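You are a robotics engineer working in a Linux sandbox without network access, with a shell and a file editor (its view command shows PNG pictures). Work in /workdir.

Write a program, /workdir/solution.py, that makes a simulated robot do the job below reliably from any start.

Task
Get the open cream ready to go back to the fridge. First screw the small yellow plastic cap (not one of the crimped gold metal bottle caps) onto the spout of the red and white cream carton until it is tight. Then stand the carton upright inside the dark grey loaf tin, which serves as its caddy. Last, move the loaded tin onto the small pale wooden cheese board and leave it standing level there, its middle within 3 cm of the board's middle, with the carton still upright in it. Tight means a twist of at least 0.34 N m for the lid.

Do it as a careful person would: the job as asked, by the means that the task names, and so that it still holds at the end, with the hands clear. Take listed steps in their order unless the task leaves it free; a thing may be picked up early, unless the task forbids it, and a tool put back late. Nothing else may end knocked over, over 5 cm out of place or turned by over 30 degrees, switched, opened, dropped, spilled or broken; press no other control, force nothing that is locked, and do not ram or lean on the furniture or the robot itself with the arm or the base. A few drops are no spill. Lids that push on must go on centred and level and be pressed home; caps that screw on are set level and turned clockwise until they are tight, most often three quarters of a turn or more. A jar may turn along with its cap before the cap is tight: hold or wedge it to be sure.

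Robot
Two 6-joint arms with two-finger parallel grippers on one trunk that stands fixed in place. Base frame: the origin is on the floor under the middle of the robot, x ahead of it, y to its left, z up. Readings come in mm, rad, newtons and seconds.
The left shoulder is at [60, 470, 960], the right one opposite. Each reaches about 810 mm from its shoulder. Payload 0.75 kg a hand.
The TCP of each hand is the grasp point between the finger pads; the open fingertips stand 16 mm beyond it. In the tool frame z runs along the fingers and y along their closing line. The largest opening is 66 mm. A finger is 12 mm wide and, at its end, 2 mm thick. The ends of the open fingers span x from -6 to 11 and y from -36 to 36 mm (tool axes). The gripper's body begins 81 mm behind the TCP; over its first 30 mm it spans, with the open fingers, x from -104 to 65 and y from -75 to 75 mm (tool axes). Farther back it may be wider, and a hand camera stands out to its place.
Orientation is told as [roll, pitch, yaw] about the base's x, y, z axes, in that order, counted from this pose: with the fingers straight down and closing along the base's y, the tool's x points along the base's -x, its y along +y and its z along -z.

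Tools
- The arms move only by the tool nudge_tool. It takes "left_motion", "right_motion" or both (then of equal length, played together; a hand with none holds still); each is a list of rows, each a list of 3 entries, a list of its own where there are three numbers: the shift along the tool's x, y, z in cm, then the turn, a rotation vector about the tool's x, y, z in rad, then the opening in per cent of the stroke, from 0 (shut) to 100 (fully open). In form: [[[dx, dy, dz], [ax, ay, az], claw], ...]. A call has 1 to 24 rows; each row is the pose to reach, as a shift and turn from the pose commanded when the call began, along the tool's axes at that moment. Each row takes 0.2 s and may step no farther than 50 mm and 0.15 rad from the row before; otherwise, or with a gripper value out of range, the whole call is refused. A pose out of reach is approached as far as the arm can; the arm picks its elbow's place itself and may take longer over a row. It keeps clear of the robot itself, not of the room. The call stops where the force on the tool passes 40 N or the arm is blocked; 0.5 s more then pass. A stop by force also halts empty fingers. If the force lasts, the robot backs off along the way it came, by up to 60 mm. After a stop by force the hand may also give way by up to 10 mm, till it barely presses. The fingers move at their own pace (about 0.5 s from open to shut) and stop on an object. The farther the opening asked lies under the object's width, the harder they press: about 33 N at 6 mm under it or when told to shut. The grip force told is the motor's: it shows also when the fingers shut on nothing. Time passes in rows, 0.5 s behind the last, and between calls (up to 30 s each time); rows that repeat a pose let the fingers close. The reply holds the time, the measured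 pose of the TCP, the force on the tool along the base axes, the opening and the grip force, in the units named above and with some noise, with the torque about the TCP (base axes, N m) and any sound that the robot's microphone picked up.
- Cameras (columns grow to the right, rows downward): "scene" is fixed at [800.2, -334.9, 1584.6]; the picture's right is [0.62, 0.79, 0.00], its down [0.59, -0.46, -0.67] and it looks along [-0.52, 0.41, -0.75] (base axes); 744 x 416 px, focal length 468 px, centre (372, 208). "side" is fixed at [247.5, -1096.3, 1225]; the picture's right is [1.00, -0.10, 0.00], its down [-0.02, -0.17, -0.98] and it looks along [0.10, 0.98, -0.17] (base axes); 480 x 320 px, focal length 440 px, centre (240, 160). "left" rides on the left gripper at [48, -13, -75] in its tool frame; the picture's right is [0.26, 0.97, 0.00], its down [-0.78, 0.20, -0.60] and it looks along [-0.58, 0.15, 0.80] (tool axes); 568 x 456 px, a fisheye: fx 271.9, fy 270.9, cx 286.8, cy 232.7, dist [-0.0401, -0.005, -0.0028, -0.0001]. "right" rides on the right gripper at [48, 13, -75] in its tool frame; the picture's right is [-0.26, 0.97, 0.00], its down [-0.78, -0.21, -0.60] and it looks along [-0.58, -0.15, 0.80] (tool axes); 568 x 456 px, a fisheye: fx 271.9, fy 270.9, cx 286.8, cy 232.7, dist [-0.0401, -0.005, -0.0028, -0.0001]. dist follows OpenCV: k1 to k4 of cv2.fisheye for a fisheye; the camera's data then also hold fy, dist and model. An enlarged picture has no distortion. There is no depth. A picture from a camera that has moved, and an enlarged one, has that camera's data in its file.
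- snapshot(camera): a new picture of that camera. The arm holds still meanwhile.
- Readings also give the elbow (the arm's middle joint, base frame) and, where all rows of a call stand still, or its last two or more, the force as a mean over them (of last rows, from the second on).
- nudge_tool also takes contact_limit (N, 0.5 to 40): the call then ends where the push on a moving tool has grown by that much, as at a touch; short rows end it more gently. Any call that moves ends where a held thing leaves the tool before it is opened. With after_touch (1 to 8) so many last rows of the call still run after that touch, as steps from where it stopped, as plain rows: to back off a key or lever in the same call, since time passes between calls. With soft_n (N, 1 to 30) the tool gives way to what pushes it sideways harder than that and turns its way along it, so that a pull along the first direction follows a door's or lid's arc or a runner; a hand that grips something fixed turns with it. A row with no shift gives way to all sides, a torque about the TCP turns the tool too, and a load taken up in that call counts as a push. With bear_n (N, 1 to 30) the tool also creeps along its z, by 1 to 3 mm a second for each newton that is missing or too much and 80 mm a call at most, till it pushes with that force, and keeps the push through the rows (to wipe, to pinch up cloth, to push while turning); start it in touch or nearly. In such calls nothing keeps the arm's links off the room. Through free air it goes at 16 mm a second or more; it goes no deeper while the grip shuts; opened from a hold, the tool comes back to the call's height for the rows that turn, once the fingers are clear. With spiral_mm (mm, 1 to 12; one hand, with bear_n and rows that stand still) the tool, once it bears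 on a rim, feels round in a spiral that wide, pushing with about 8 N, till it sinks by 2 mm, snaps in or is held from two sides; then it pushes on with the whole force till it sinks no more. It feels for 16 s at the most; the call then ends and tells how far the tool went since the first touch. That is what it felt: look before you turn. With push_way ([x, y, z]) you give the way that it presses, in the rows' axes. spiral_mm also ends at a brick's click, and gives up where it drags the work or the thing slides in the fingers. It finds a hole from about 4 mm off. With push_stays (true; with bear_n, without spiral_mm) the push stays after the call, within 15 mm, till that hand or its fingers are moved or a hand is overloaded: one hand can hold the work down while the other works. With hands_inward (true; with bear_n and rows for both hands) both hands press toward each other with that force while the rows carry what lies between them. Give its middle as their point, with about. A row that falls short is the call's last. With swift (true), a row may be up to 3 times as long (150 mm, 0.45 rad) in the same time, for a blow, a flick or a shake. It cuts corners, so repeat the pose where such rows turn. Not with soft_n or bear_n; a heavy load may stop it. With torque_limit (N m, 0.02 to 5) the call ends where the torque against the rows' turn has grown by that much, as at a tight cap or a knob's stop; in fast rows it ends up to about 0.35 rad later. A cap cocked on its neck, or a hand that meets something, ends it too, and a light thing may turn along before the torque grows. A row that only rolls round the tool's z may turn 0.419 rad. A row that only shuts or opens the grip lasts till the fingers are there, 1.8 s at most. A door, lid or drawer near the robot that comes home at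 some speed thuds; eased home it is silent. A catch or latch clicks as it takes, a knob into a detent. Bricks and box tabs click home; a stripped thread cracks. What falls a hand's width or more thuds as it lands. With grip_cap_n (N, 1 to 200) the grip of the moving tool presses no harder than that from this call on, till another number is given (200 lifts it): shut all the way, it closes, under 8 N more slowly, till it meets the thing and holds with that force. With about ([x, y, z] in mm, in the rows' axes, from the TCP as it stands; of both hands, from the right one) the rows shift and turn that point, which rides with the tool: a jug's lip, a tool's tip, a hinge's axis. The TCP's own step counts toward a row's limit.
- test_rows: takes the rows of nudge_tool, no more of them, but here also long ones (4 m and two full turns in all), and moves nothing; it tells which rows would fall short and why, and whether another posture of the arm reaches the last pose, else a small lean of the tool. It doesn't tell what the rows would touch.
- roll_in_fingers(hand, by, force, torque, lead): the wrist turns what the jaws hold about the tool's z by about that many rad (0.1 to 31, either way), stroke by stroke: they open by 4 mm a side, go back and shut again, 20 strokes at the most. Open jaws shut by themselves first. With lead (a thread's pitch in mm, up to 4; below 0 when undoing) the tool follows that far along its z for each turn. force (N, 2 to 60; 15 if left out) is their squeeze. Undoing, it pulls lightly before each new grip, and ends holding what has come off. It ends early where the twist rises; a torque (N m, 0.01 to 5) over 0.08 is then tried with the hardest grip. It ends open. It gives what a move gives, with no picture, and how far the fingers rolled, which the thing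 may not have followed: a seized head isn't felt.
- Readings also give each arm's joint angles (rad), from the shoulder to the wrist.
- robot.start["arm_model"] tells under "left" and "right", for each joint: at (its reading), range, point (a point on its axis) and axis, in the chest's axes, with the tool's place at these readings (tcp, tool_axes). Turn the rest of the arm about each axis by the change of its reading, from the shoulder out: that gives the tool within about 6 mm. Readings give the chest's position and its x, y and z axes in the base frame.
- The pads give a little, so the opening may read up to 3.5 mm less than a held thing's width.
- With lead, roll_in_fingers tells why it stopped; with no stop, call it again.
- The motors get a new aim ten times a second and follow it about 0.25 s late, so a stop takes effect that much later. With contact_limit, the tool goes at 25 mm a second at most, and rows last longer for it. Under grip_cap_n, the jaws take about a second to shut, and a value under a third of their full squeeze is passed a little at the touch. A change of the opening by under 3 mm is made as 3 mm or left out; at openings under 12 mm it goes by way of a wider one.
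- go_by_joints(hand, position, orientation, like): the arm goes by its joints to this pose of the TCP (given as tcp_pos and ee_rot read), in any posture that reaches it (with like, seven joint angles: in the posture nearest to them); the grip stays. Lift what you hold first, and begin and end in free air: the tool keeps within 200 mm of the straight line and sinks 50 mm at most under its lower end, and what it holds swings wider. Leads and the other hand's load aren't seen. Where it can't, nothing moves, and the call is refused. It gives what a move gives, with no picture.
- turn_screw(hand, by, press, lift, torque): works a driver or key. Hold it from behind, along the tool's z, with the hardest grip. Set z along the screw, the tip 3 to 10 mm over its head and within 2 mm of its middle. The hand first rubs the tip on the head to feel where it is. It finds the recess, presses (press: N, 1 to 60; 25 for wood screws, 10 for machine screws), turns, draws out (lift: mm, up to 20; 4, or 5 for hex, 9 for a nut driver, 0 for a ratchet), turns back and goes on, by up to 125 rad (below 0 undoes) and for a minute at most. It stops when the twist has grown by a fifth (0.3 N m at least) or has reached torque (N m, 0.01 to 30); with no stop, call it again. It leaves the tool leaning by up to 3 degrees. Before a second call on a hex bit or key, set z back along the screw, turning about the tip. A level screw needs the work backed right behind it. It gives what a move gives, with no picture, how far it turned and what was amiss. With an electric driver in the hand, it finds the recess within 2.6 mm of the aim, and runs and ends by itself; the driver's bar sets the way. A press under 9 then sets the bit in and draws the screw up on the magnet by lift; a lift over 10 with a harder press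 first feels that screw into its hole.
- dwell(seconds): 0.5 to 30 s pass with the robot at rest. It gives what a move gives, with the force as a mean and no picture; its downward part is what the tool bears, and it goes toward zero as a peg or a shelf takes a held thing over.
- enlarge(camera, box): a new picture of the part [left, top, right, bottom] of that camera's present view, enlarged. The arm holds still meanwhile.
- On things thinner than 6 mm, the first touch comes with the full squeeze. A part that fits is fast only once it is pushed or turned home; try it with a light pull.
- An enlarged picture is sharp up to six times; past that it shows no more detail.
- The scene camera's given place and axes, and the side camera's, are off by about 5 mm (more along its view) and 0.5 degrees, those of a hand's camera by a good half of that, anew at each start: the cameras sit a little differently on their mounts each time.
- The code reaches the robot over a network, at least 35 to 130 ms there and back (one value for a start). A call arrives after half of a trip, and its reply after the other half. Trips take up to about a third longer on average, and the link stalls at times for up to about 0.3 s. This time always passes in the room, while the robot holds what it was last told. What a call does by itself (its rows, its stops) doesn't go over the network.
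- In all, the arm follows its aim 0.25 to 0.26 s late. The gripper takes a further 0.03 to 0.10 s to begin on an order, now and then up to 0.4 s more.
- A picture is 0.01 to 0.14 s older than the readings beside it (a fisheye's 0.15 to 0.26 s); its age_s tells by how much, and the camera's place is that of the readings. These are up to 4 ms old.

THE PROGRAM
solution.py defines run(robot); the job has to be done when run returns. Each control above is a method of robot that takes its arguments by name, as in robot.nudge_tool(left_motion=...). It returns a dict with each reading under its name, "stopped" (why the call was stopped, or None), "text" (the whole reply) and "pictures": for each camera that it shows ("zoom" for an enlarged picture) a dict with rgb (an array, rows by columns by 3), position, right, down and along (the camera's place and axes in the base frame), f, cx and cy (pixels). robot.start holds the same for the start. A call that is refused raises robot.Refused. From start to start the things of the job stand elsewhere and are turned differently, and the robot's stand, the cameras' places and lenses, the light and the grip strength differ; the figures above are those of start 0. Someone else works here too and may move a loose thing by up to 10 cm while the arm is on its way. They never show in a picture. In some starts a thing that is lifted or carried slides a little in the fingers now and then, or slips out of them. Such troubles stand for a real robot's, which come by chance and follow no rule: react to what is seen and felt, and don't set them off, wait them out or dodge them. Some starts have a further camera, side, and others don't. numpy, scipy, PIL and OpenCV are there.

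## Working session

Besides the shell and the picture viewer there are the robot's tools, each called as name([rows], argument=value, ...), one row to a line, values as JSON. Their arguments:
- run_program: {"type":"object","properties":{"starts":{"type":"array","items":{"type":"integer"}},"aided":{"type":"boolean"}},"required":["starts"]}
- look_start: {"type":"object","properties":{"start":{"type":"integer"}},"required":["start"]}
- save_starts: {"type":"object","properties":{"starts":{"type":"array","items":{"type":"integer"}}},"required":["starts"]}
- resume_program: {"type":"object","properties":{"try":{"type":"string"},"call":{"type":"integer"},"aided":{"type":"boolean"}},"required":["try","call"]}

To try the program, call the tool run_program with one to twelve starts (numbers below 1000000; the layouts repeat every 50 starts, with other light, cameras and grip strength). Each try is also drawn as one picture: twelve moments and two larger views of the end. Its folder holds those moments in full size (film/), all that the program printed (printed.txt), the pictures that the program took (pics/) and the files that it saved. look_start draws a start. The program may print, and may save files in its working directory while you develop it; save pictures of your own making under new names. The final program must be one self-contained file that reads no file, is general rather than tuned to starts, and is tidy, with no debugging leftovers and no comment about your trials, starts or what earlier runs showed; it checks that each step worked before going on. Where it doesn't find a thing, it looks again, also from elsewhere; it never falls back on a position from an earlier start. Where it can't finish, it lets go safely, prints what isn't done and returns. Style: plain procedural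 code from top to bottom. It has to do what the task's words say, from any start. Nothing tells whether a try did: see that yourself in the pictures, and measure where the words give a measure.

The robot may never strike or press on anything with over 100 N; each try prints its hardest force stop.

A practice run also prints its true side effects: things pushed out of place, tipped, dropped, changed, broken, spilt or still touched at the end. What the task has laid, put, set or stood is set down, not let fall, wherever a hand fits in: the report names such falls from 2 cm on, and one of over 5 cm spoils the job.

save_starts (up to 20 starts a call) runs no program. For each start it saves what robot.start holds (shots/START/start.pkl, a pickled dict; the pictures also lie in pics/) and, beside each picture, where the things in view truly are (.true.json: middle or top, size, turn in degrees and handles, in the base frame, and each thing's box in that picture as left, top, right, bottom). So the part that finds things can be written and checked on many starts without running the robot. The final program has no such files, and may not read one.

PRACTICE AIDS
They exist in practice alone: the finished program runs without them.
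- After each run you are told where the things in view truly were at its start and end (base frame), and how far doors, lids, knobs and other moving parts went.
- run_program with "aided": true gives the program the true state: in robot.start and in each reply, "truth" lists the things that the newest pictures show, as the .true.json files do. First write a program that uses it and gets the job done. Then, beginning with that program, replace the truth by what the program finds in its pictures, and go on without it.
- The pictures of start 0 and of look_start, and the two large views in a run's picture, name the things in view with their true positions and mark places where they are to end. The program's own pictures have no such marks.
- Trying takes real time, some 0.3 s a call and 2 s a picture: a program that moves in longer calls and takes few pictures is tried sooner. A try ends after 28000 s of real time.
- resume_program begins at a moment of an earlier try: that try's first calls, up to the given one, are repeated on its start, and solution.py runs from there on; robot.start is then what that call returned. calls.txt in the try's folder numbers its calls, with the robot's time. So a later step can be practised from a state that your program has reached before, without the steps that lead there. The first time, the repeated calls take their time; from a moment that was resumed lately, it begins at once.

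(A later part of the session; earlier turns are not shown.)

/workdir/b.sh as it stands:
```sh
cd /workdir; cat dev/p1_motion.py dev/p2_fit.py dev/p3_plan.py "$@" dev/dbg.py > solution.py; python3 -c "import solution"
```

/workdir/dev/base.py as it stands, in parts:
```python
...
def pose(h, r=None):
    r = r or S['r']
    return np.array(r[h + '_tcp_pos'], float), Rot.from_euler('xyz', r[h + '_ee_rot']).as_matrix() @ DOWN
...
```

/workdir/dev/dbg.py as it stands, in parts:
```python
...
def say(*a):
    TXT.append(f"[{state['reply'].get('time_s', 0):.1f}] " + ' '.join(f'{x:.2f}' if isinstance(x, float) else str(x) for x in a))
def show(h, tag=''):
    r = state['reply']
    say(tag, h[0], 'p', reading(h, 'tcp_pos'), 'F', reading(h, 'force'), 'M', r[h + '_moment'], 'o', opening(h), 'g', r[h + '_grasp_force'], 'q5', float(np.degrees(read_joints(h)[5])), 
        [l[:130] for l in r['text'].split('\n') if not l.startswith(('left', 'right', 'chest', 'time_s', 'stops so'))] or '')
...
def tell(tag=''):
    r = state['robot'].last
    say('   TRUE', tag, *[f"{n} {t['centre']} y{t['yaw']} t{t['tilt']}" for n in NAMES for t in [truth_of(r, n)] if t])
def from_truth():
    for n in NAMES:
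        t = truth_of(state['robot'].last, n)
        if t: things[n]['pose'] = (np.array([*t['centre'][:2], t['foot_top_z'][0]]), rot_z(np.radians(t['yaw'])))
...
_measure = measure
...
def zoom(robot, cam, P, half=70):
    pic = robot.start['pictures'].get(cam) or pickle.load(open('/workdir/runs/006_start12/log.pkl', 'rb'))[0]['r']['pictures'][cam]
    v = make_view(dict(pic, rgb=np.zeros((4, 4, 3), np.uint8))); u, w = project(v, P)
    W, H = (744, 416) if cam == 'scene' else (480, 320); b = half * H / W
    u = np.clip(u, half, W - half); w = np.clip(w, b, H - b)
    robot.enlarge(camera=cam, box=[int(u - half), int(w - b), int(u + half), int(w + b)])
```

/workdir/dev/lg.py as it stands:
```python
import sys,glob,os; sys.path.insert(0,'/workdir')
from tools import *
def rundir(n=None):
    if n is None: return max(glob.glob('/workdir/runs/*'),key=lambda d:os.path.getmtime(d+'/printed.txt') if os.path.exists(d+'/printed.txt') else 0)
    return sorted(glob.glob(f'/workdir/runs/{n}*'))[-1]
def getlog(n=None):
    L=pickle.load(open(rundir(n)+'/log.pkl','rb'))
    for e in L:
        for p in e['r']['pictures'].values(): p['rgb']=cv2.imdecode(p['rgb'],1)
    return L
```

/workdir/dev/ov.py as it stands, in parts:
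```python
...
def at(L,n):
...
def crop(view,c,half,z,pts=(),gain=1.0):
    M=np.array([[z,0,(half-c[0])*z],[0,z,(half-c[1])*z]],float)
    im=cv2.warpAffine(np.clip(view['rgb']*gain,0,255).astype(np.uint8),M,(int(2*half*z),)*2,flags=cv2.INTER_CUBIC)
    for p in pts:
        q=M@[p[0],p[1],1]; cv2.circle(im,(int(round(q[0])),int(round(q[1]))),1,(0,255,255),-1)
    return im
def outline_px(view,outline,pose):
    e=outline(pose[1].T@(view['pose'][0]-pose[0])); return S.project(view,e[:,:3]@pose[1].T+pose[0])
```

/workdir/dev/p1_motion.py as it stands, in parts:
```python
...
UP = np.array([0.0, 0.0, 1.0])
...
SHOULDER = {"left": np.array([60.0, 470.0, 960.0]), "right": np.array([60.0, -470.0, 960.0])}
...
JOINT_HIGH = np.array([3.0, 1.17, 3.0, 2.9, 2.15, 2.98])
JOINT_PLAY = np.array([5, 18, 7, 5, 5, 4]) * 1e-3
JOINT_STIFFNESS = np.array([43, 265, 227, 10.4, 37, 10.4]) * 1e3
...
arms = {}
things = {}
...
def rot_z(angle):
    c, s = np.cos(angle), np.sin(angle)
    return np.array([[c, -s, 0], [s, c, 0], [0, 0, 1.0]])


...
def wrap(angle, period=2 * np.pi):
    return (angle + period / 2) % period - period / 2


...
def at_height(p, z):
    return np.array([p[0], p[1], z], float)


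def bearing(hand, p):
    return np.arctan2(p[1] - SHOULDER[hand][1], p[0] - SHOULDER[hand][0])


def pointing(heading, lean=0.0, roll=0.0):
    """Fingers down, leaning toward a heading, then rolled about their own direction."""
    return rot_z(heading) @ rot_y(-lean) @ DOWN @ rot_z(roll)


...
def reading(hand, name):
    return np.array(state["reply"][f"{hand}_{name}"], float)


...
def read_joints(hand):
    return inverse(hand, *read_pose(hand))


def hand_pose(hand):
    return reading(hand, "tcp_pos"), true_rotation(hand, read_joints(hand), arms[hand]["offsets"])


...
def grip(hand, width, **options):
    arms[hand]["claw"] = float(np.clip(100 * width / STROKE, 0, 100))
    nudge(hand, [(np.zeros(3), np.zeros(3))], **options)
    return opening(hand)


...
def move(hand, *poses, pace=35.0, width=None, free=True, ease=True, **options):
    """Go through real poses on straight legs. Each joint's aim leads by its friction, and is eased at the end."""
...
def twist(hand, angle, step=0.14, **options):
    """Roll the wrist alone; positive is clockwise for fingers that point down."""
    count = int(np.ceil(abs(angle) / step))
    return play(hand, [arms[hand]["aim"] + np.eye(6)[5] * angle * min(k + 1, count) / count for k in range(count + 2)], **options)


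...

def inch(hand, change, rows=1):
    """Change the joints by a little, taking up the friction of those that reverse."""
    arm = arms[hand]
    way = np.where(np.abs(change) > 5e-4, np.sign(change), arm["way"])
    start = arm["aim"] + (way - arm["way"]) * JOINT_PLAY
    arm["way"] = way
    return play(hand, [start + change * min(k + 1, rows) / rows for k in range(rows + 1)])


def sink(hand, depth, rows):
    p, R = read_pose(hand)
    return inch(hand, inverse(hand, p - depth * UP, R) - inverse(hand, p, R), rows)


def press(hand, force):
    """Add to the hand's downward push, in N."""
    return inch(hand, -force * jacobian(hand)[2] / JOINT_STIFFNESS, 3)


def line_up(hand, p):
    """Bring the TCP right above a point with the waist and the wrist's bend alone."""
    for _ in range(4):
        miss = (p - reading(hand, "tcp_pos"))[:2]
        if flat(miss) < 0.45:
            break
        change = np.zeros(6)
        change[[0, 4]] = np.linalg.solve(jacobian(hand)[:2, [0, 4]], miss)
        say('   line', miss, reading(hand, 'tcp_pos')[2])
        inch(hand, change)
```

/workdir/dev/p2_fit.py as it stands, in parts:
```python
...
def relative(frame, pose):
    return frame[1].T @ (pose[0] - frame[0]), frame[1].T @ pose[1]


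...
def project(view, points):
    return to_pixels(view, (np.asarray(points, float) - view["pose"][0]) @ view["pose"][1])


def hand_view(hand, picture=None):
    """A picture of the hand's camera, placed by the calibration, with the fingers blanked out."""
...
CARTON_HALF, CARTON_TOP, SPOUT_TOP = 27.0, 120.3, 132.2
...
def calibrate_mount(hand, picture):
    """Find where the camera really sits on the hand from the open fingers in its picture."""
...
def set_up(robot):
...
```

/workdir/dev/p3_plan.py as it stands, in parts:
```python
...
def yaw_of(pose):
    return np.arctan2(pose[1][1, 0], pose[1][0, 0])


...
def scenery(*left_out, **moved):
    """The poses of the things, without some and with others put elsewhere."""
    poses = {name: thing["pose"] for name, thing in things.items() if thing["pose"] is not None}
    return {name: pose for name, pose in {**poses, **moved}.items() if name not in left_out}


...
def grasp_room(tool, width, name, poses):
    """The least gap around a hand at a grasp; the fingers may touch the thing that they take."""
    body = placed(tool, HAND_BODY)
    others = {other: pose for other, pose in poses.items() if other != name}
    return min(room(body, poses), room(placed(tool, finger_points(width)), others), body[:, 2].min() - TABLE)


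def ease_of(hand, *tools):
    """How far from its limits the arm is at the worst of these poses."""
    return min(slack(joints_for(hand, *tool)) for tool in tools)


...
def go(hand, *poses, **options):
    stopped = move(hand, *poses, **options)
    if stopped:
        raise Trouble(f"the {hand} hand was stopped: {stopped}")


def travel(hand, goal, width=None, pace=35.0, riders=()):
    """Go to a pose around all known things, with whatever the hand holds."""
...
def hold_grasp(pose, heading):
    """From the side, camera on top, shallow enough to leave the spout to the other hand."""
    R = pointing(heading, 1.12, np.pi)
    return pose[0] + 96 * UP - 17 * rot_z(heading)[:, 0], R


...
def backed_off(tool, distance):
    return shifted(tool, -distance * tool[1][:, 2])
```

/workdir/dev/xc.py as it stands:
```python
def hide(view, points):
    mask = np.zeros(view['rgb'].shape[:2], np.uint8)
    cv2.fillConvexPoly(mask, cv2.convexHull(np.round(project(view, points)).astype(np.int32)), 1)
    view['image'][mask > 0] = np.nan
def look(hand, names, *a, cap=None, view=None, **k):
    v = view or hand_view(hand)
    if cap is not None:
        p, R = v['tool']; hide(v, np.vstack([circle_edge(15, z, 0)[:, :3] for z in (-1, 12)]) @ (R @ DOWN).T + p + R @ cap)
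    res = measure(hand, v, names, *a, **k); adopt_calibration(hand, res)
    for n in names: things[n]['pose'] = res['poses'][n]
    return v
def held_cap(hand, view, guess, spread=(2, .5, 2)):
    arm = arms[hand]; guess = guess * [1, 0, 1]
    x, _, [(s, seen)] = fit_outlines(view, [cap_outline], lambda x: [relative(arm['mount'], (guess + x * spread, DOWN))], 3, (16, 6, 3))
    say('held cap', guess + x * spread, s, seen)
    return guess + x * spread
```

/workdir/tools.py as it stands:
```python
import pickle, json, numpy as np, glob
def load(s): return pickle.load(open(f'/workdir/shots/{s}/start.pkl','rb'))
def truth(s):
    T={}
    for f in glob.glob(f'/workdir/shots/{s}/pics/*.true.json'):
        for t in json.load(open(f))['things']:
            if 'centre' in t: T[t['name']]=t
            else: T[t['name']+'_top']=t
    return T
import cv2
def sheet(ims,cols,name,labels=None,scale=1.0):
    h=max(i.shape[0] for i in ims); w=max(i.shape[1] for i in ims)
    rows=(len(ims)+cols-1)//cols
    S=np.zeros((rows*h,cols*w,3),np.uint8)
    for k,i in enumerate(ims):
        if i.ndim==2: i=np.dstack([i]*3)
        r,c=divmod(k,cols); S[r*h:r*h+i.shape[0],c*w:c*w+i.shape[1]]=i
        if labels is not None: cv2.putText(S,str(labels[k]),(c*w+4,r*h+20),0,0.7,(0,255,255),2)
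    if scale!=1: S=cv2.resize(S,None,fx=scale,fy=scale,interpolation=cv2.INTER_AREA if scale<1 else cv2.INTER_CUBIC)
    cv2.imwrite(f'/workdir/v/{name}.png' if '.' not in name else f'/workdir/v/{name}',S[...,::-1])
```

```bash
cd /workdir && python3 dev/t2.py 2>&1 | tail -22; cat runs/012_start14/trace.txt | cut -c1-220 | tail -36
```

```text
458
[294.9 -97.  912.3] [[-0.  -1.   0.3]
 [-1.   0.  -0. ]
 [ 0.  -0.3 -1. ]]
0: --20..45,75..120   --20..45,70..120   --20..40,70..120   --20..40,65..120   --15..35,65..115   --15..35,60..110   --10..30,60..100   
20: L-20..50,75..120   --20..45,70..120   --15..45,70..120   --15..40,65..120   --10..40,65..115   --10..35,65..105   --5..35,60..100    
40: L-15..50,75..120   L-15..45,75..120   --10..45,70..120   --10..40,70..120   --5..40,65..110    --5..35,65..105    -0..35,65..95      
60: L-10..50,75..120   L-5..45,75..120    --5..45,70..120    --5..40,70..115    -0..40,70..110     -5..35,65..100     -5..35,65..90      
80: L-5..50,75..120    L0..50,75..120     L0..45,75..120     -5..40,70..110     -5..40,70..105     -10..40,65..95     -15..35,65..90     
100: L5..50,80..120     L5..50,75..120     L5..45,75..115     L10..45,70..105    -10..40,70..100    -15..40,70..90     -20..40,65..85     
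120: L10..50,80..120    L10..50,80..115    L10..45,75..110    L15..45,75..100    L20..40,70..95     -25..40,70..85     -30..40,65..75     
140: L15..50,80..115    L15..50,80..110    L20..45,75..105    L20..45,75..95     L25..45,70..90     -30..40,70..80     -40..40,65..70     
160: L20..50,80..110    L25..50,80..105    L25..50,75..100    L30..45,75..90     L35..45,70..85     L40..45,70..70     -                  
180: L30..55,80..105    L30..50,80..100    L35..50,75..95     L35..50,75..85     L45..45,70..75     L                  -                  
200: L35..55,80..100    L40..55,80..95     L40..50,75..85     L50..50,75..75     L                  L                  L                  
220: L45..55,80..95     L50..55,80..85     L55..55,75..75     L                  L                  L                  L                  
240: L55..55,80..85     L                  L                  L                  L                  L                  L                  
260: L                  L                  L                  L                  L                  L                  L                  
26 [19, 13, 6, 7, 10, 11, 7, 8, 16, 22, 16, 8, 7, 11, 10, 7, 6, 13]
40 [16, 14, 5, 1, 6, 5, 1, 7, 16, 19, 16, 7, 1, 5, 6, 1, 5, 14]
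44.26242149794982
[66.5]    line [ 1.3 -0. ] 1019.60
[67.6]    line [-2.4 -2. ] 1019.60
[68.6]    line [2.6 0.5] 1020.10
[69.7]    line [-2.5 -0.7] 1020.10
[70.7] hover [ 335.3   52.2 1012.3] l p [ 332.    51.7 1020.3] F [-0.7  3.2 -5.8] M [-0.4, -0.21, -0.08] o 25.20 g 31.10 q5 -166.90 
[72.5] [0, 1.5] sunk -6.6 l p [ 332.7   50.1 1018.9] F [ 12.6 -20.1  18.6] M [0.37, 0.36, -0.02] o 25.20 g 30.70 q5 -167.03 
[72.5]    TRUE  cap [330.0, 43.0, 999.0] y-119.0 t4 carton [334.0, 45.0, 926.0] y79.0 t0 tin [355.0, -142.0, 895.0] y90.0 t0 board [525.0, -66.0, 872.0] y90.0 t0
[74.8]   #54 measure l carton [336.8  51.3 857.4] 79.1 q0.61/0.84 off [-0.3 -0.6 -2.1 -1.3  2.5]
[74.8]    TRUE  cap [328.0, 66.0, 1007.0] y-118.0 t1 carton [334.0, 45.0, 926.0] y79.0 t0 tin [355.0, -142.0, 895.0] y90.0 t0 board [525.0, -66.0, 872.0] y90.0 t0
[77.6] hover [ 338.3   52.9 1011.7] l p [ 338.3   52.7 1019.6] F [ 15.1 -22.8   9.4] M [0.43, 0.25, -0.03] o 25.20 g 30.10 q5 -166.40 
[79.4] [0, -1.5] sunk -7.3 l p [ 338.1   53.3 1019. ] F [ 12.7 -18.6  18.1] M [0.37, 0.42, 0.02] o 25.20 g 30.00 q5 -166.51 
[79.4]    TRUE  cap [335.0, 46.0, 999.0] y-119.0 t3 carton [334.0, 45.0, 926.0] y79.0 t0 tin [355.0, -142.0, 895.0] y90.0 t0 board [525.0, -66.0, 872.0] y90.0 t0
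[81.6]   #59 measure l carton [336.9  51.4 857.8] 79.0 q0.60/0.84 off [-0.3 -0.6 -2.1 -1.3  2.5]
[81.6]    TRUE  cap [329.0, 66.0, 1008.0] y-119.0 t1 carton [334.0, 45.0, 926.0] y79.0 t0 tin [355.0, -142.0, 895.0] y90.0 t0 board [525.0, -66.0, 872.0] y90.0 t0
[84.5]    line [1.6 0.5] 1018.70
[85.5]    line [-2.  -1.3] 1018.80
[86.6]    line [2.3 1.6] 1019.10
[87.6]    line [-1.7 -0.9] 1019.00
[88.7] hover [ 336.9   52.6 1012.1] l p [ 334.6   52.6 1019.2] F [  8.3 -11.8   1.2] M [-0.42, -0.14, -0.04] o 25.20 g 30.30 q5 -166.59 
[90.5] [0, 0] sunk -6.5 l p [ 334.8   52.2 1018.6] F [ 12.5 -18.9  18.5] M [0.35, 0.3, -0.03] o 25.20 g 30.40 q5 -166.70 
[90.5]    TRUE  cap [332.0, 45.0, 999.0] y-119.0 t3 carton [334.0, 45.0, 926.0] y79.0 t0 tin [355.0, -142.0, 895.0] y90.0 t0 board [525.0, -66.0, 872.0] y90.0 t0
[92.2] pressed l p [ 335.    52.2 1018.6] F [ 2.2 -3.3  1.9] M [0.02, 0.04, 0.0] o 25.20 g 30.30 q5 -166.85 ['stopped in row 4 (left hand): the force on the tool passed its limit at 40 N (the readings are from after the 
[94.4] turn l p [ 335.2   53.4 1019.3] F [ 1.  -0.4  1.5] M [0.08, 0.1, 0.03] o 25.20 g 30.70 q5 -121.27 
[94.4]    TRUE  cap [332.0, 46.0, 1000.0] y-164.0 t3 carton [336.0, 42.0, 928.0] y79.0 t3 tin [355.0, -142.0, 895.0] y90.0 t0 board [525.0, -66.0, 872.0] y90.0 t0
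[96.8] turn l p [ 335.7   52.8 1020.4] F [ 1.5 -2.4  3.1] M [0.18, 0.08, 0.06] o 25.20 g 30.70 q5 -75.53 
[96.8]    TRUE  cap [332.0, 46.0, 1000.0] y150.0 t3 carton [336.0, 38.0, 928.0] y76.0 t6 tin [355.0, -142.0, 895.0] y90.0 t0 board [525.0, -66.0, 872.0] y90.0 t0
[99.2] turn l p [ 335.2   52.9 1020.3] F [ 5.2 -7.5  6.2] M [0.22, 0.26, 0.04] o 25.20 g 30.10 q5 -29.73 
[99.2]    TRUE  cap [331.0, 47.0, 1000.0] y104.0 t2 carton [335.0, 45.0, 926.0] y76.0 t0 tin [355.0, -142.0, 895.0] y90.0 t0 board [525.0, -66.0, 872.0] y90.0 t0
[101.6] turn l p [ 335.2   52.4 1018.7] F [ 1.8 -2.2  1.2] M [0.01, 0.17, 0.03] o 25.20 g 30.40 q5 16.10 
[101.6]    TRUE  cap [332.0, 47.0, 999.0] y58.0 t2 carton [335.0, 45.0, 926.0] y76.0 t0 tin [355.0, -142.0, 895.0] y90.0 t0 board [525.0, -66.0, 872.0] y90.0 t0
[104.0] turn l p [ 334.5   52.5 1019.3] F [-4.7  8.3 -3.3] M [0.06, 0.17, 0.04] o 25.20 g 30.50 q5 62.07 
[104.0]    TRUE  cap [331.0, 47.0, 1000.0] y13.0 t2 carton [335.0, 45.0, 926.0] y76.0 t0 tin [355.0, -142.0, 895.0] y90.0 t0 board [525.0, -66.0, 872.0] y90.0 t0
[106.4] turn l p [ 335.2   52.8 1019.6] F [-3.2  5.2 -1.7] M [-0.07, 0.07, 0.0] o 25.20 g 30.80 q5 107.72 
[106.4]    TRUE  cap [333.0, 47.0, 1000.0] y-33.0 t3 carton [335.0, 45.0, 926.0] y76.0 t0 tin [355.0, -142.0, 895.0] y90.0 t0 board [525.0, -66.0, 872.0] y90.0 t0
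[108.8] turn l p [ 335.2   52.4 1019.6] F [  6.9 -10.    6.3] M [0.35, 0.33, 0.04] o 25.20 g 30.50 q5 153.56 
[108.8]    TRUE  cap [333.0, 45.0, 1000.0] y-79.0 t3 carton [335.0, 45.0, 926.0] y76.0 t0 tin [355.0, -142.0, 895.0] y90.0 t0 board [525.0, -66.0, 872.0] y90.0 t0
```

```bash
cd /workdir && python3 - <<'EOF'
import re
p='dev/p1_motion.py'; s=open(p).read()
s=s.replace("JOINT_PLAY = np.array([5, 18, 7, 5, 5, 4]) * 1e-3","JOINT_PLAY = np.array([4, 18, 7, 5, 5, 4]) * 1e-3")
s=s.replace('''def inch(hand, change, rows=1):
    """Change the joints by a little, taking up the friction of those that reverse."""
    arm = arms[hand]
    way = np.where(np.abs(change) > 5e-4, np.sign(change), arm["way"])
    start = arm["aim"] + (way - arm["way"]) * JOINT_PLAY
''','''def inch(hand, change, rows=1, lead=1.0):
    """Change the joints by a little, taking up the friction of those that reverse."""
    arm = arms[hand]
    way = np.where(np.abs(change) > 5e-4, np.sign(change), arm["way"])
    start = arm["aim"] + lead * (way - arm["way"]) * JOINT_PLAY
''')
s=s.replace("        inch(hand, change)","        inch(hand, change, lead=0.5)")
open(p,'w').write(s)
p='dev/p3_plan.py'; s=open(p).read()
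s=s.replace('''    R = pointing(heading, 1.12, np.pi)
    return pose[0] + 96 * UP - 17 * rot_z(heading)[:, 0], R''','''    R = pointing(heading, 1.2, np.pi)
    return pose[0] + 90 * UP - 18 * rot_z(heading)[:, 0], R''')
open(p,'w').write(s)
EOF
cat > dev/x8.py <<'EOF'
def run(robot):
    set_up(robot); h = 'left'; r = 'right'
    for k in SHOULDER: calibrate_mount(k, robot.start['pictures'][k])
    from_truth()
    move(r, (np.array([380, -130, 1080.]), pointing(0.9, 0.2))); look(r, ['tin', 'board'], 2, shared=6)
    move(r, (np.array([280, -220, 1080.]), pointing(0.6, 0.2)))
    move(h, (np.array([380, 130, 1080.]), pointing(-1.2))); show(h)
    look(h, ['carton', 'tin', 'board', 'cap'], 2, shared=6)
    K = things['cap']['pose'][0]; R = pointing(bearing(h, K))
    move(h, (at_height(K, 1060), R), (at_height(K, 915), R), width=45); show(h)
    look(h, ['cap'], 5); K = things['cap']['pose'][0]
    move(h, (K + 30 * UP - 1.5 * R[:, 0], R), pace=15); show(h)
    look(h, ['cap'], 2, height=2); K = things['cap']['pose'][0]
    move(h, (K + 17 * UP - 1.5 * R[:, 0], R), pace=6); show(h, str(K + 17 * UP - 1.5 * R[:, 0]))
    g = relative(hand_pose(h), things['cap']['pose'])[0]; say('cap in tool', g)
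    grip(h, 0); show(h, 'grip')
    move(h, (at_height(K, 1050), R)); show(h)
    g = held_cap(h, hand_view(h), g); tell(); things['cap']['pose'] = None
    heading = lambda: 0.6 + wrap(yaw_of(things['carton']['pose']) - 0.6, np.pi / 2)
    G = lambda: hold_grasp(things['carton']['pose'], heading())
    say('heading', np.degrees(heading()), ease_of(r, G()), grasp_room(G(), 66, 'carton', scenery()))
    travel(r, backed_off(G(), 75)); show(r)
    look(r, ['carton'], 7, turn=0.06); tell()
    go(r, backed_off(G(), 36), pace=15); show(r)
    look(r, ['carton'], 3, turn=0.03); tell()
    go(r, backed_off(G(), 32), G(), pace=8); show(r, str(G()[0])); tell()
    grip(r, 0, grip_cap_n=15); show(r); tell()
    look(r, ['carton'], 3, turn=0.03); say('carton in tool', relative(hand_pose(r), things['carton']['pose'])[0])
    C = things['carton']['pose'][0]; R = pointing(bearing(h, C), 0, -2.85)
    zoom(robot, 'side', C + 120 * UP, 90)
    move(h, (C + (SPOUT_TOP + 75) * UP - 22 * R[:, 0], R), (C + (SPOUT_TOP + 45) * UP - 22 * R[:, 0], R)); show(h)
    v = hand_view(h); g = held_cap(h, v, g); look(h, ['carton'], 6, view=v, cap=g); tell()
    C = things['carton']['pose'][0]
    P = C + SPOUT_TOP * UP - R @ g
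    move(h, (P + 20 * UP, R), (P + 4 * UP, R), pace=8, ease=False)
    line_up(h, C - hand_pose(h)[1] @ g); show(h, 'hover ' + str(P)); hand_view(h); hand_view(r); tell()
    sink(h, reading(h, 'tcp_pos')[2] - P[2] + 8, 5); show(h, f'sunk {P[2] - reading(h, "tcp_pos")[2]:.1f}'); hand_view(h); hand_view(r); tell()
    zoom(robot, 'side', C + 120 * UP, 90)
    press(h, 3); show(h, 'pressed')
    for k in range(5):
        st = twist(h, 0.8); show(h, 'turn'); show(r); hand_view(r); tell()
        if reading(h, 'moment')[2] > 0.14: break
    for k in range(14):
        if read_joints(h)[5] > 2.85: break
        st = twist(h, 0.14); show(h, 'turn'); show(r); tell()
        if reading(h, 'moment')[2] > 0.55: break
    hand_view(r); zoom(robot, 'side', C + 120 * UP, 90)
EOF
sh b.sh dev/xc.py dev/x8.py
```

```text
(no output)
```

run_program(starts=[12], aided=true)

```text
start 12: the program ran to its end; ended at 80 s after 61 calls; force stops 0; side effects: cream carton is still touched; cream carton/cap is still touched; picture: runs/016_start12/film.png
truly, at the start (base frame, mm): light cream carton middle [393.0, 64.0, 926.0], turned -143.0 degrees; loaf tin top [347.0, -123.0, 864.0], turned 90.0 degrees; loaf tin middle [347.0, -123.0, 895.0], turned 90.0 degrees; cheese board middle [525.0, -10.0, 872.0], turned 90.0 degrees; lid middle [420.0, 250.0, 865.0], turned 90.0 degrees; butter dish middle [650.0, 110.0, 872.0], turned 90.0 degrees
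truly, at the end (base frame, mm): light cream carton middle [400.0, 71.0, 929.0], turned -143.0 degrees; loaf tin top [347.0, -123.0, 864.0], turned 90.0 degrees; loaf tin middle [347.0, -123.0, 895.0], turned 90.0 degrees; cheese board middle [525.0, -10.0, 872.0], turned 90.0 degrees; lid middle [405.0, 77.0, 996.0], turned -91.0 degrees; butter dish middle [650.0, 110.0, 872.0], turned 90.0 degrees; endive leaf middle [670.0, -28.0, 865.0], turned 148.0 degrees; endive leaf middle [700.0, -95.0, 865.0], turned 170.0 degrees; endive leaf middle [665.0, -150.0, 865.0], turned -166.0 degrees; cream jug middle [780.0, 207.0, 910.0], turned 90.0 degrees
```

```bash
cd /workdir && cut -c1-200 runs/016_start12/trace.txt | sed 's/ tin \[.*//' ; python3 - <<'EOF'
import sys; sys.path.insert(0,'dev')
from lg import *
L=getlog('016'); ims=[];lab=[]
for e in L[10:]:
    if e['name'] in('snapshot','enlarge'):
        for c,p in e['r']['pictures'].items():
            if c!='left' or e['n']>26: ims.append(cv2.resize(p['rgb'],(568,456))); lab.append(f"{e['n']} {c}")
sheet(ims,5,'a.jpg',lab,0.62); print(lab)
EOF
```

```text
[2.9]   #2 measure r
[8.4]  l p [ 380.7  130.3 1076.1] F [-3.   2.6 -3.3] M [-0.19, -0.1, 0.01] o 66.10 g 0.10 q5 22.06 
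[8.4]   #5 measure l carton [390.7  63.3 859.9] -143.3 q0.55/0.97
[12.1]  l p [418.  248.6 916.8] F [ 7.9 -4.5  2. ] M [0.19, 0.42, 0.04] o 44.80 g 0.00 q5 2.12 
[12.1]   #7 measure l cap [419.  249.2 860.6] 90.0 q0.81/1.00 off [ 0.2  0.5  0.8  1.1 -1.6]
[13.9]  l p [420.5 248.1 889. ] F [ 4.  -1.6 -1. ] M [0.06, -0.07, -0.04] o 44.80 g 0.00 q5 2.38 
[13.9]   #9 measure l cap [419.4 249.2 859.9] 90.0 q0.74/1.00 off [ 0.2  0.5  0.8  1.1 -1.6]
[15.9] [420.7 248.4 876.9] l p [420.5 248.2 877.1] F [ 4.4 -2.1  0.4] M [-0.08, 0.16, 0.06] o 44.80 g 0.30 q5 2.14 
[15.9] cap in tool [ 1.4  0.4 17.2]
[17.6] grip l p [420.5 248.2 877.1] F [ 5.1 -2.2 -0.8] M [0.05, 0.15, -0.01] o 26.20 g 33.40 q5 1.88 
[19.8]  l p [ 420.5  251.4 1047.4] F [11.2 -5.7  5. ] M [0.29, 0.32, -0.02] o 26.20 g 33.10 q5 2.48 
[19.8] held cap [ 0.6  0.3 18.4] 0.83 0.69
[19.8]    TRUE  cap [420.0, 253.0, 1036.0] y90.0 t0 carton [393.0, 64.0, 926.0] y-143.0 t0
[19.8] heading 36.66 0.40 -9.13
[27.4]  r p [320.2  11.5 975.3] F [ 0.   2.8 -2.4] M [0.01, -0.26, -0.26] o 66.10 g 0.10 q5 -58.71 
[27.4]   #16 measure r carton [396.5  57.6 860.3] -143.2 q0.15/1.00 off [ 0.2 -0.5 -1.3 -1.2  0.3]
[27.4]    TRUE  cap [420.0, 252.0, 1037.0] y90.0 t0 carton [393.0, 64.0, 926.0] y-143.0 t0
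[29.4]  r p [354.7  25.3 963.1] F [ 0.1 -4.6 -0.4] M [0.0, 0.22, 0.43] o 66.10 g 0.00 q5 -56.62 
[29.4]   #18 measure r carton [396.7  59.5 864.3] -143.0 q0.14/1.00 off [ 0.  -0.7 -1.2 -1.   0.2]
[29.4]    TRUE  cap [420.0, 252.0, 1037.0] y90.0 t0 carton [393.0, 64.0, 926.0] y-143.0 t0
[32.0] [382.4  48.6 954.3] r p [384.5  48.3 954.1] F [-2.1 -7.5  0.1] M [-0.01, 0.18, 0.36] o 66.10 g 0.00 q5 -61.13 
[32.0]    TRUE  cap [420.0, 252.0, 1037.0] y90.0 t0 carton [401.0, 73.0, 929.0] y-143.0 t10
[35.9]  r p [383.7  49.9 956. ] F [-0.3 -3.4  1.5] M [0.01, 0.29, 0.23] o 0.00 g 16.20 q5 -60.14 
[35.9]    TRUE  cap [420.0, 252.0, 1038.0] y90.0 t0 carton [406.0, 74.0, 929.0] y-143.0 t14
[35.9]   #21 measure r carton [397.3  60.4 865. ] -143.1 q0.08/0.77 off [ 0.  -0.6 -1.3 -1.1  0.2]
[35.9] carton in tool [-78.8  -0.1  48.8]
[42.8]  l p [ 386.5   77.1 1036.9] F [ 15.1 -16.9   9.6] M [0.24, 0.3, 0.02] o 26.20 g 33.10 q5 -160.76 
[42.8] held cap [ 2.   0.2 16.8] 0.75 0.66
[42.8]   #25 measure l carton [400.1  72.8 863.3] -143.8 q0.18/0.71 off [ 0.2  0.5  0.7  1.1 -1.7]
[42.8]    TRUE  cap [388.0, 76.0, 1025.0] y-126.0 t2 carton [406.0, 74.0, 929.0] y-143.0 t14
[45.2]    line [-3.5 -0.2] 1017.90
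[46.2]    line [-0.4 -0.6] 1014.00
[47.2]    line [ 0.6 -0.4] 1014.20
[48.3]    line [ 0.7 -0.3] 1014.70
[49.3] hover [ 399.4   74.8 1012.2] l p [ 400.    74.1 1015.1] F [ 18.9 -21.2   7.1] M [0.25, 0.34, 0.03] o 26.20 g 33.20 q5 -159.66 
[49.3]    TRUE  cap [402.0, 73.0, 1003.0] y-126.0 t2 carton [406.0, 74.0, 929.0] y-143.0 t14
[51.4] sunk -1.8 l p [ 400.    74.5 1014. ] F [ 16.  -18.4  12.6] M [0.39, 0.2, 0.01] o 26.20 g 32.70 q5 -159.64 
[51.4]    TRUE  cap [402.0, 74.0, 1002.0] y-126.0 t3 carton [406.0, 74.0, 929.0] y-143.0 t14
[53.2] pressed l p [ 402.    78.3 1013.3] F [-2.5  2.6 10.4] M [-0.29, -0.33, 0.05] o 26.20 g 32.70 q5 -159.40 
[55.4] turn l p [ 402.2   78.1 1013.4] F [-7.7  8.8 10.3] M [-0.16, -0.34, 0.06] o 26.20 g 33.20 q5 -114.03 
[55.4]  r p [382.   51.4 956.6] F [-1.  -0.3  1. ] M [0.01, 0.0, -0.08] o 0.00 g 16.30 q5 -59.96 
[55.4]    TRUE  cap [403.0, 77.0, 1001.0] y-171.0 t2 carton [405.0, 71.0, 929.0] y-143.0 t12
[57.8] turn l p [ 402.6   78.2 1013.4] F [-2.8  4.6 11.5] M [-0.49, -0.31, 0.07] o 26.20 g 32.50 q5 -68.27 
[57.8]  r p [377.4  54.1 956.5] F [-3.6 -0.6  1. ] M [0.07, -0.07, -0.13] o 0.00 g 16.90 q5 -60.35 
[57.8]    TRUE  cap [402.0, 78.0, 1001.0] y143.0 t2 carton [401.0, 70.0, 929.0] y-144.0 t8
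[60.2] turn l p [ 402.6   77.  1013.7] F [-4.8  5.7  7.8] M [-0.52, -0.28, 0.08] o 26.20 g 33.10 q5 -22.65 
[60.2]  r p [373.2  56.9 956.4] F [-5.3  0.7  1.3] M [0.05, 0.09, 0.06] o 0.00 g 16.60 q5 -60.18 
[60.2]    TRUE  cap [403.0, 78.0, 1001.0] y97.0 t1 carton [398.0, 71.0, 929.0] y-145.0 t7
[62.5] turn l p [ 402.1   76.8 1008.6] F [-2.5  2.3  7.8] M [-0.3, -0.3, 0.06] o 26.20 g 33.20 q5 23.51 
[62.5]  r p [374.6  56.3 956.1] F [-3.9  0.7  0.9] M [0.1, 0.11, 0.09] o 0.00 g 19.00 q5 -59.92 
[62.5]    TRUE  cap [403.0, 79.0, 996.0] y51.0 t2 carton [399.0, 71.0, 929.0] y-142.0 t7
[64.9] turn l p [ 401.3   76.5 1008.4] F [  9.3 -11.4  16.7] M [0.23, 0.2, 0.05] o 26.20 g 33.30 q5 69.34 
[64.9]  r p [374.8  56.3 956.1] F [-5.1  1.  -0.3] M [0.05, 0.1, 0.08] o 0.00 g 19.40 q5 -59.94 
[64.9]    TRUE  cap [403.0, 78.0, 996.0] y6.0 t1 carton [399.0, 71.0, 929.0] y-142.0 t7
[66.3] turn l p [ 401.5   76.4 1008.4] F [ 15.4 -18.7  20.1] M [0.18, 0.26, 0.06] o 26.20 g 32.80 q5 77.42 
[66.3]  r p [374.9  56.2 956.1] F [-4.5  0.2  0.2] M [0.1, 0.1, 0.19] o 0.00 g 20.10 q5 -59.78 
[66.3]    TRUE  cap [403.0, 78.0, 996.0] y-3.0 t1 carton [399.0, 71.0, 929.0] y-142.0 t7
[67.5] turn l p [ 401.    76.8 1008.5] F [-13.4  13.9  -0.2] M [-0.36, -0.44, 0.1] o 26.20 g 33.30 q5 85.34 
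[67.5]  r p [374.8  56.3 956.1] F [-4.3  2.1 -0.3] M [0.07, 0.07, -0.04] o 0.00 g 19.20 q5 -59.74 
[67.5]    TRUE  cap [403.0, 78.0, 996.0] y-11.0 t1 carton [399.0, 71.0, 929.0] y-143.0 t7
[68.8] turn l p [ 401.1   76.6 1008.5] F [ 0.7 -1.8 11.6] M [0.05, 0.02, 0.05] o 26.20 g 33.40 q5 93.30 
[68.8]  r p [374.7  56.4 956.1] F [-4.6  1.  -0.5] M [0.09, 0.1, 0.16] o 0.00 g 19.80 q5 -59.76 
[68.8]    TRUE  cap [403.0, 78.0, 996.0] y-18.0 t1 carton [399.0, 71.0, 929.0] y-143.0 t7
[70.2] turn l p [ 401.2   76.4 1008.5] F [ 7.3 -8.3 14.5] M [0.22, 0.24, 0.08] o 26.20 g 32.50 q5 101.31 
[70.2]  r p [374.9  56.3 956. ] F [-6.3 -0.8 -0.1] M [0.35, -0.13, 0.02] o 0.00 g 19.00 q5 -59.96 
[70.2]    TRUE  cap [403.0, 78.0, 996.0] y-26.0 t1 carton [399.0, 71.0, 929.0] y-143.0 t7
[71.4] turn l p [ 401.5   76.2 1008.4] F [ 15.7 -17.1  22.2] M [0.23, 0.27, 0.04] o 26.20 g 33.40 q5 109.35 
[71.4]  r p [375.   56.  956.1] F [-5.8 -1.4  0.4] M [0.29, -0.13, -0.08] o 0.00 g 20.10 q5 -60.10 
[71.4]    TRUE  cap [404.0, 77.0, 996.0] y-34.0 t1 carton [399.0, 71.0, 929.0] y-143.0 t7
[72.6] turn l p [ 401.3   76.7 1008.5] F [-4.1  4.7  5.7] M [-0.33, -0.44, 0.07] o 26.20 g 33.00 q5 117.36 
[72.6]  r p [374.9  56.2 956.1] F [-4.8 -0.7 -0.5] M [0.12, -0.17, -0.12] o 0.00 g 19.20 q5 -60.70 
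[72.6]    TRUE  cap [404.0, 78.0, 996.0] y-43.0 t0 carton [399.0, 71.0, 929.0] y-143.0 t7
[73.9] turn l p [ 401.4   76.5 1008.5] F [ 6.2 -7.4 15.2] M [0.09, 0.17, 0.05] o 26.20 g 33.40 q5 125.21 
[73.9]  r p [375.   56.2 956.1] F [-4.4 -1.   0.9] M [0.17, -0.03, 0.04] o 0.00 g 19.20 q5 -60.65 
[73.9]    TRUE  cap [404.0, 77.0, 996.0] y-50.0 t0 carton [399.0, 71.0, 929.0] y-143.0 t7
[75.1] turn l p [ 401.2   77.  1008.4] F [-13.2  14.7   0.7] M [-0.29, -0.37, 0.07] o 26.20 g 33.50 q5 133.52 
[75.1]  r p [375.1  56.1 956.2] F [-4.6  0.5  0.3] M [0.1, -0.05, -0.09] o 0.00 g 19.50 q5 -60.66 
[75.1]    TRUE  cap [404.0, 78.0, 996.0] y-59.0 t0 carton [399.0, 71.0, 929.0] y-143.0 t7
[76.3] turn l p [ 401.4   77.  1008.4] F [-9.9 10.5  3.2] M [-0.08, -0.03, 0.04] o 26.20 g 32.80 q5 141.34 
[76.3]  r p [375.1  55.9 956.4] F [-4.2  0.4  0. ] M [0.11, -0.06, 0.01] o 0.00 g 19.80 q5 -60.67 
[76.3]    TRUE  cap [404.0, 77.0, 996.0] y-66.0 t1 carton [400.0, 71.0, 929.0] y-143.0 t7
[77.5] turn l p [ 401.5   76.9 1008.4] F [-3.9  3.8  7.7] M [-0.11, -0.01, 0.0] o 26.20 g 33.40 q5 149.22 
[77.5]  r p [375.2  55.9 956.4] F [-4.6  0.4  0.5] M [0.12, -0.03, 0.01] o 0.00 g 19.10 q5 -60.67 
[77.5]    TRUE  cap [404.0, 77.0, 996.0] y-74.0 t1 carton [400.0, 71.0, 929.0] y-143.0 t7
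[78.8] turn l p [ 401.6   77.1 1008.4] F [-3.6  4.9  7.5] M [-0.07, -0.02, 0.08] o 26.20 g 33.20 q5 157.14 
[78.8]  r p [375.3  55.8 956.4] F [-4.7  0.4  0.2] M [0.14, 0.01, 0.05] o 0.00 g 19.50 q5 -60.65 
[78.8]    TRUE  cap [404.0, 77.0, 996.0] y-82.0 t1 carton [400.0, 71.0, 929.0] y-143.0 t7
[80.0] turn l p [ 402.    77.1 1008.4] F [-3.   3.6  7.2] M [0.0, -0.04, 0.06] o 26.20 g 33.10 q5 165.45 
[80.0]  r p [375.4  55.8 956.4] F [-4.   0.4  0.3] M [0.1, -0.01, 0.02] o 0.00 g 19.20 q5 -60.68 
[80.0]    TRUE  cap [405.0, 77.0, 996.0] y-91.0 t1 carton [400.0, 71.0, 929.0] y-143.0 t7
['16 right', '18 right', '21 right', '22 zoom', '31 left', '32 right', '34 left', '35 right', '36 zoom', '39 right', '41 right', '43 right', '45 right', '47 right', '60 right', '61 zoom']
```

View /workdir/v/a.jpg

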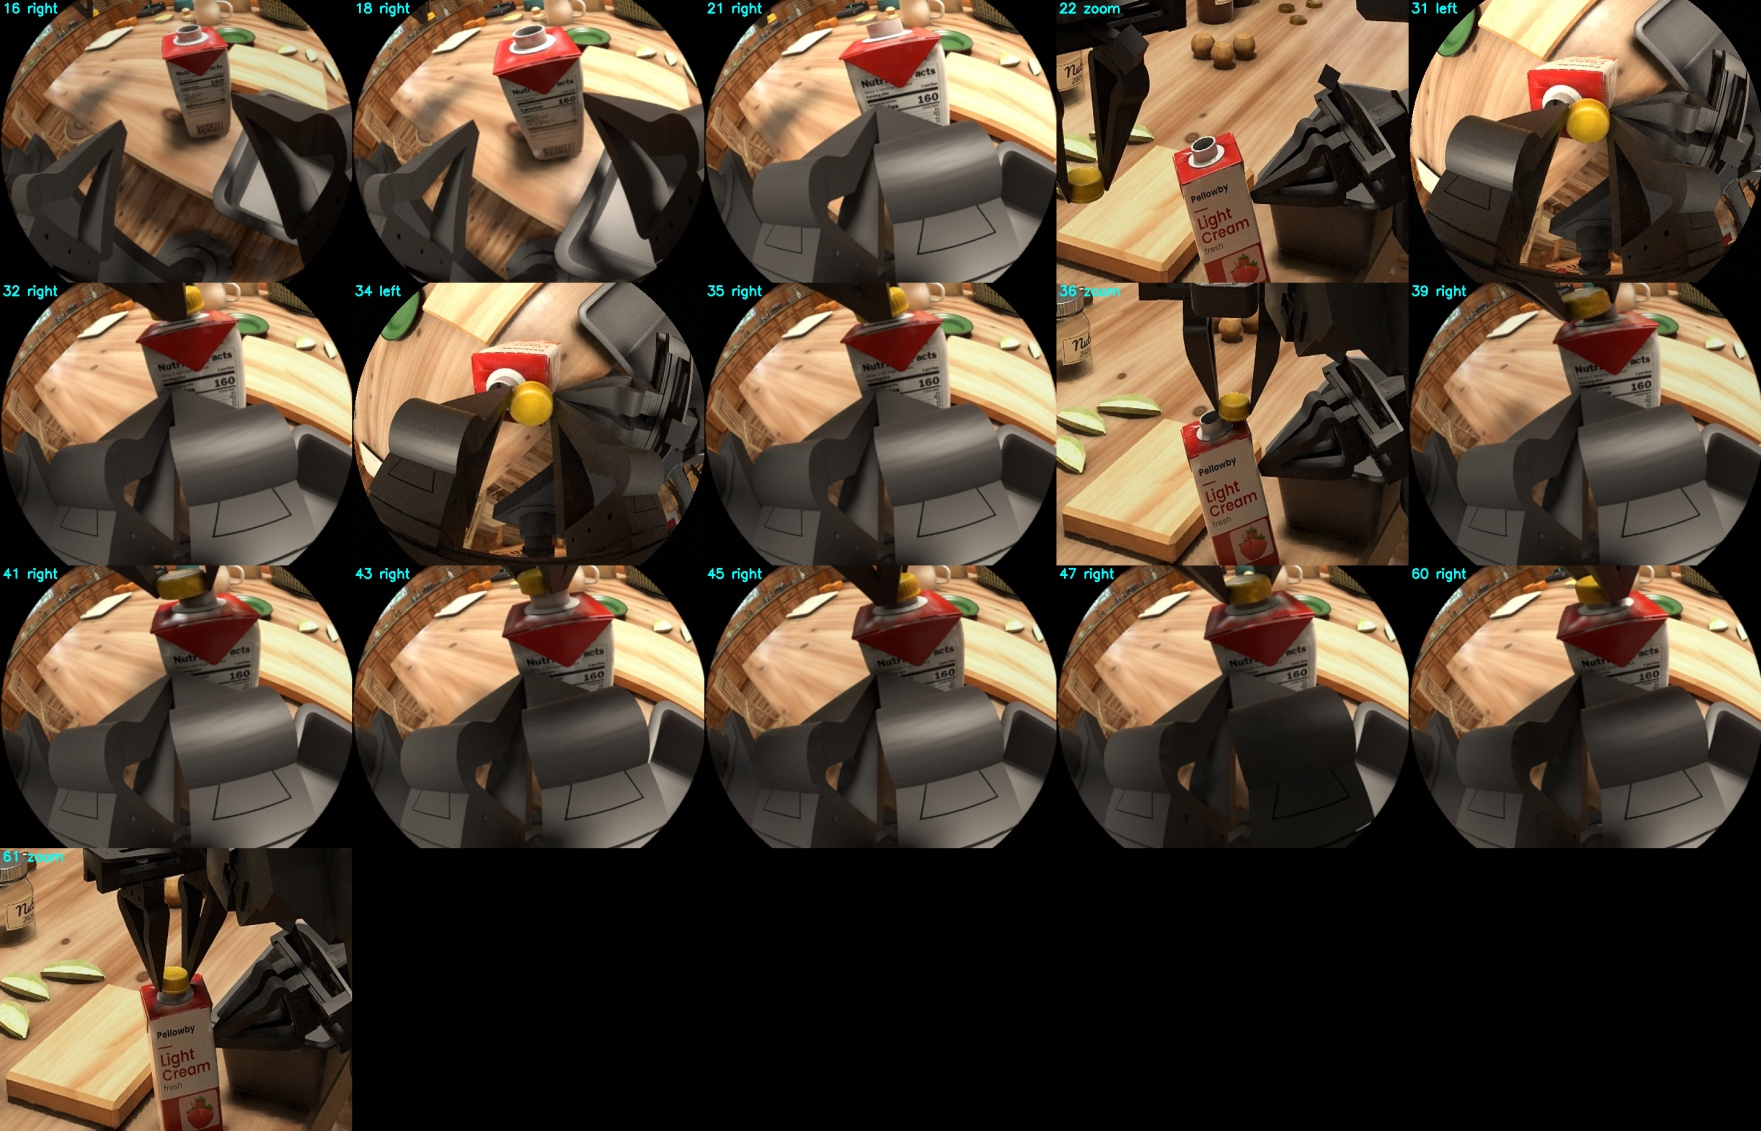

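```bash
cd /workdir && head -1 runs/016_start12/trace.txt; python3 - <<'EOF'
import sys; sys.path.insert(0,'dev')
from ov import *
L=getlog('016'); ims=[]
for n in (16,18):
    h,v=at(L,n); print(S.arms[h]['mount'][0],S.arms[h]['told_mount'][0], np.degrees(S.arms[h]['offsets']), np.degrees(np.sqrt(np.diag(S.arms[h]['covariance']))))
    S.things['carton']['pose']=(np.array([393,64,860.]),S.rot_z(np.radians(-143)))
    c=S.project(v,S.things['carton']['pose'][0]+70*S.UP)
    ims.append(crop(v,c,140,2.2,outline_px(v,S.open_carton_outline,S.things['carton']['pose'])))
    r=S._measure(h,v,['carton'],7,turn=.06); print(r['poses']['carton'][0],r['quality'],np.degrees(r['offsets']))
    S.arms[h]['offsets']=r['offsets']; h,v=h,S.hand_view(h,[e for e in L if e['n']==n][0]['r']['pictures'][h])
    ims.append(crop(v,c,140,2.2,outline_px(v,S.open_carton_outline,r['poses']['carton'])))
sheet(ims,2,'a.jpg')
EOF
```

```text
[2.9]   #2 measure r tin [ 345.  -127.7  856.5] 90.2 q0.73/0.66 board [521.9 -15.3 856.5] 90.1 q0.75/0.96 off [-0.1 -0.5 -1.2 -1.1  0.2]
[ 43.4   11.74 -70.25] [ 48.45  11.45 -74.98] [-0.05 -0.53 -1.23 -1.14  0.16] [0.97 1.26 0.53 1.27 1.12]
[399.61  63.74 859.78] {'carton': (np.float64(0.16093976181534267), np.float64(1.0))} [ 0.12 -0.39 -1.23 -1.29  0.43]
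[ 43.4   11.74 -70.25] [ 48.45  11.45 -74.98] [ 0.15 -0.49 -1.3  -1.19  0.33] [0.75 0.44 0.56 0.45 0.63]
[397.82  62.36 859.57] {'carton': (np.float64(0.15234719761875934), np.float64(1.0))} [ 0.1  -0.93 -1.28 -0.82  0.34]
```

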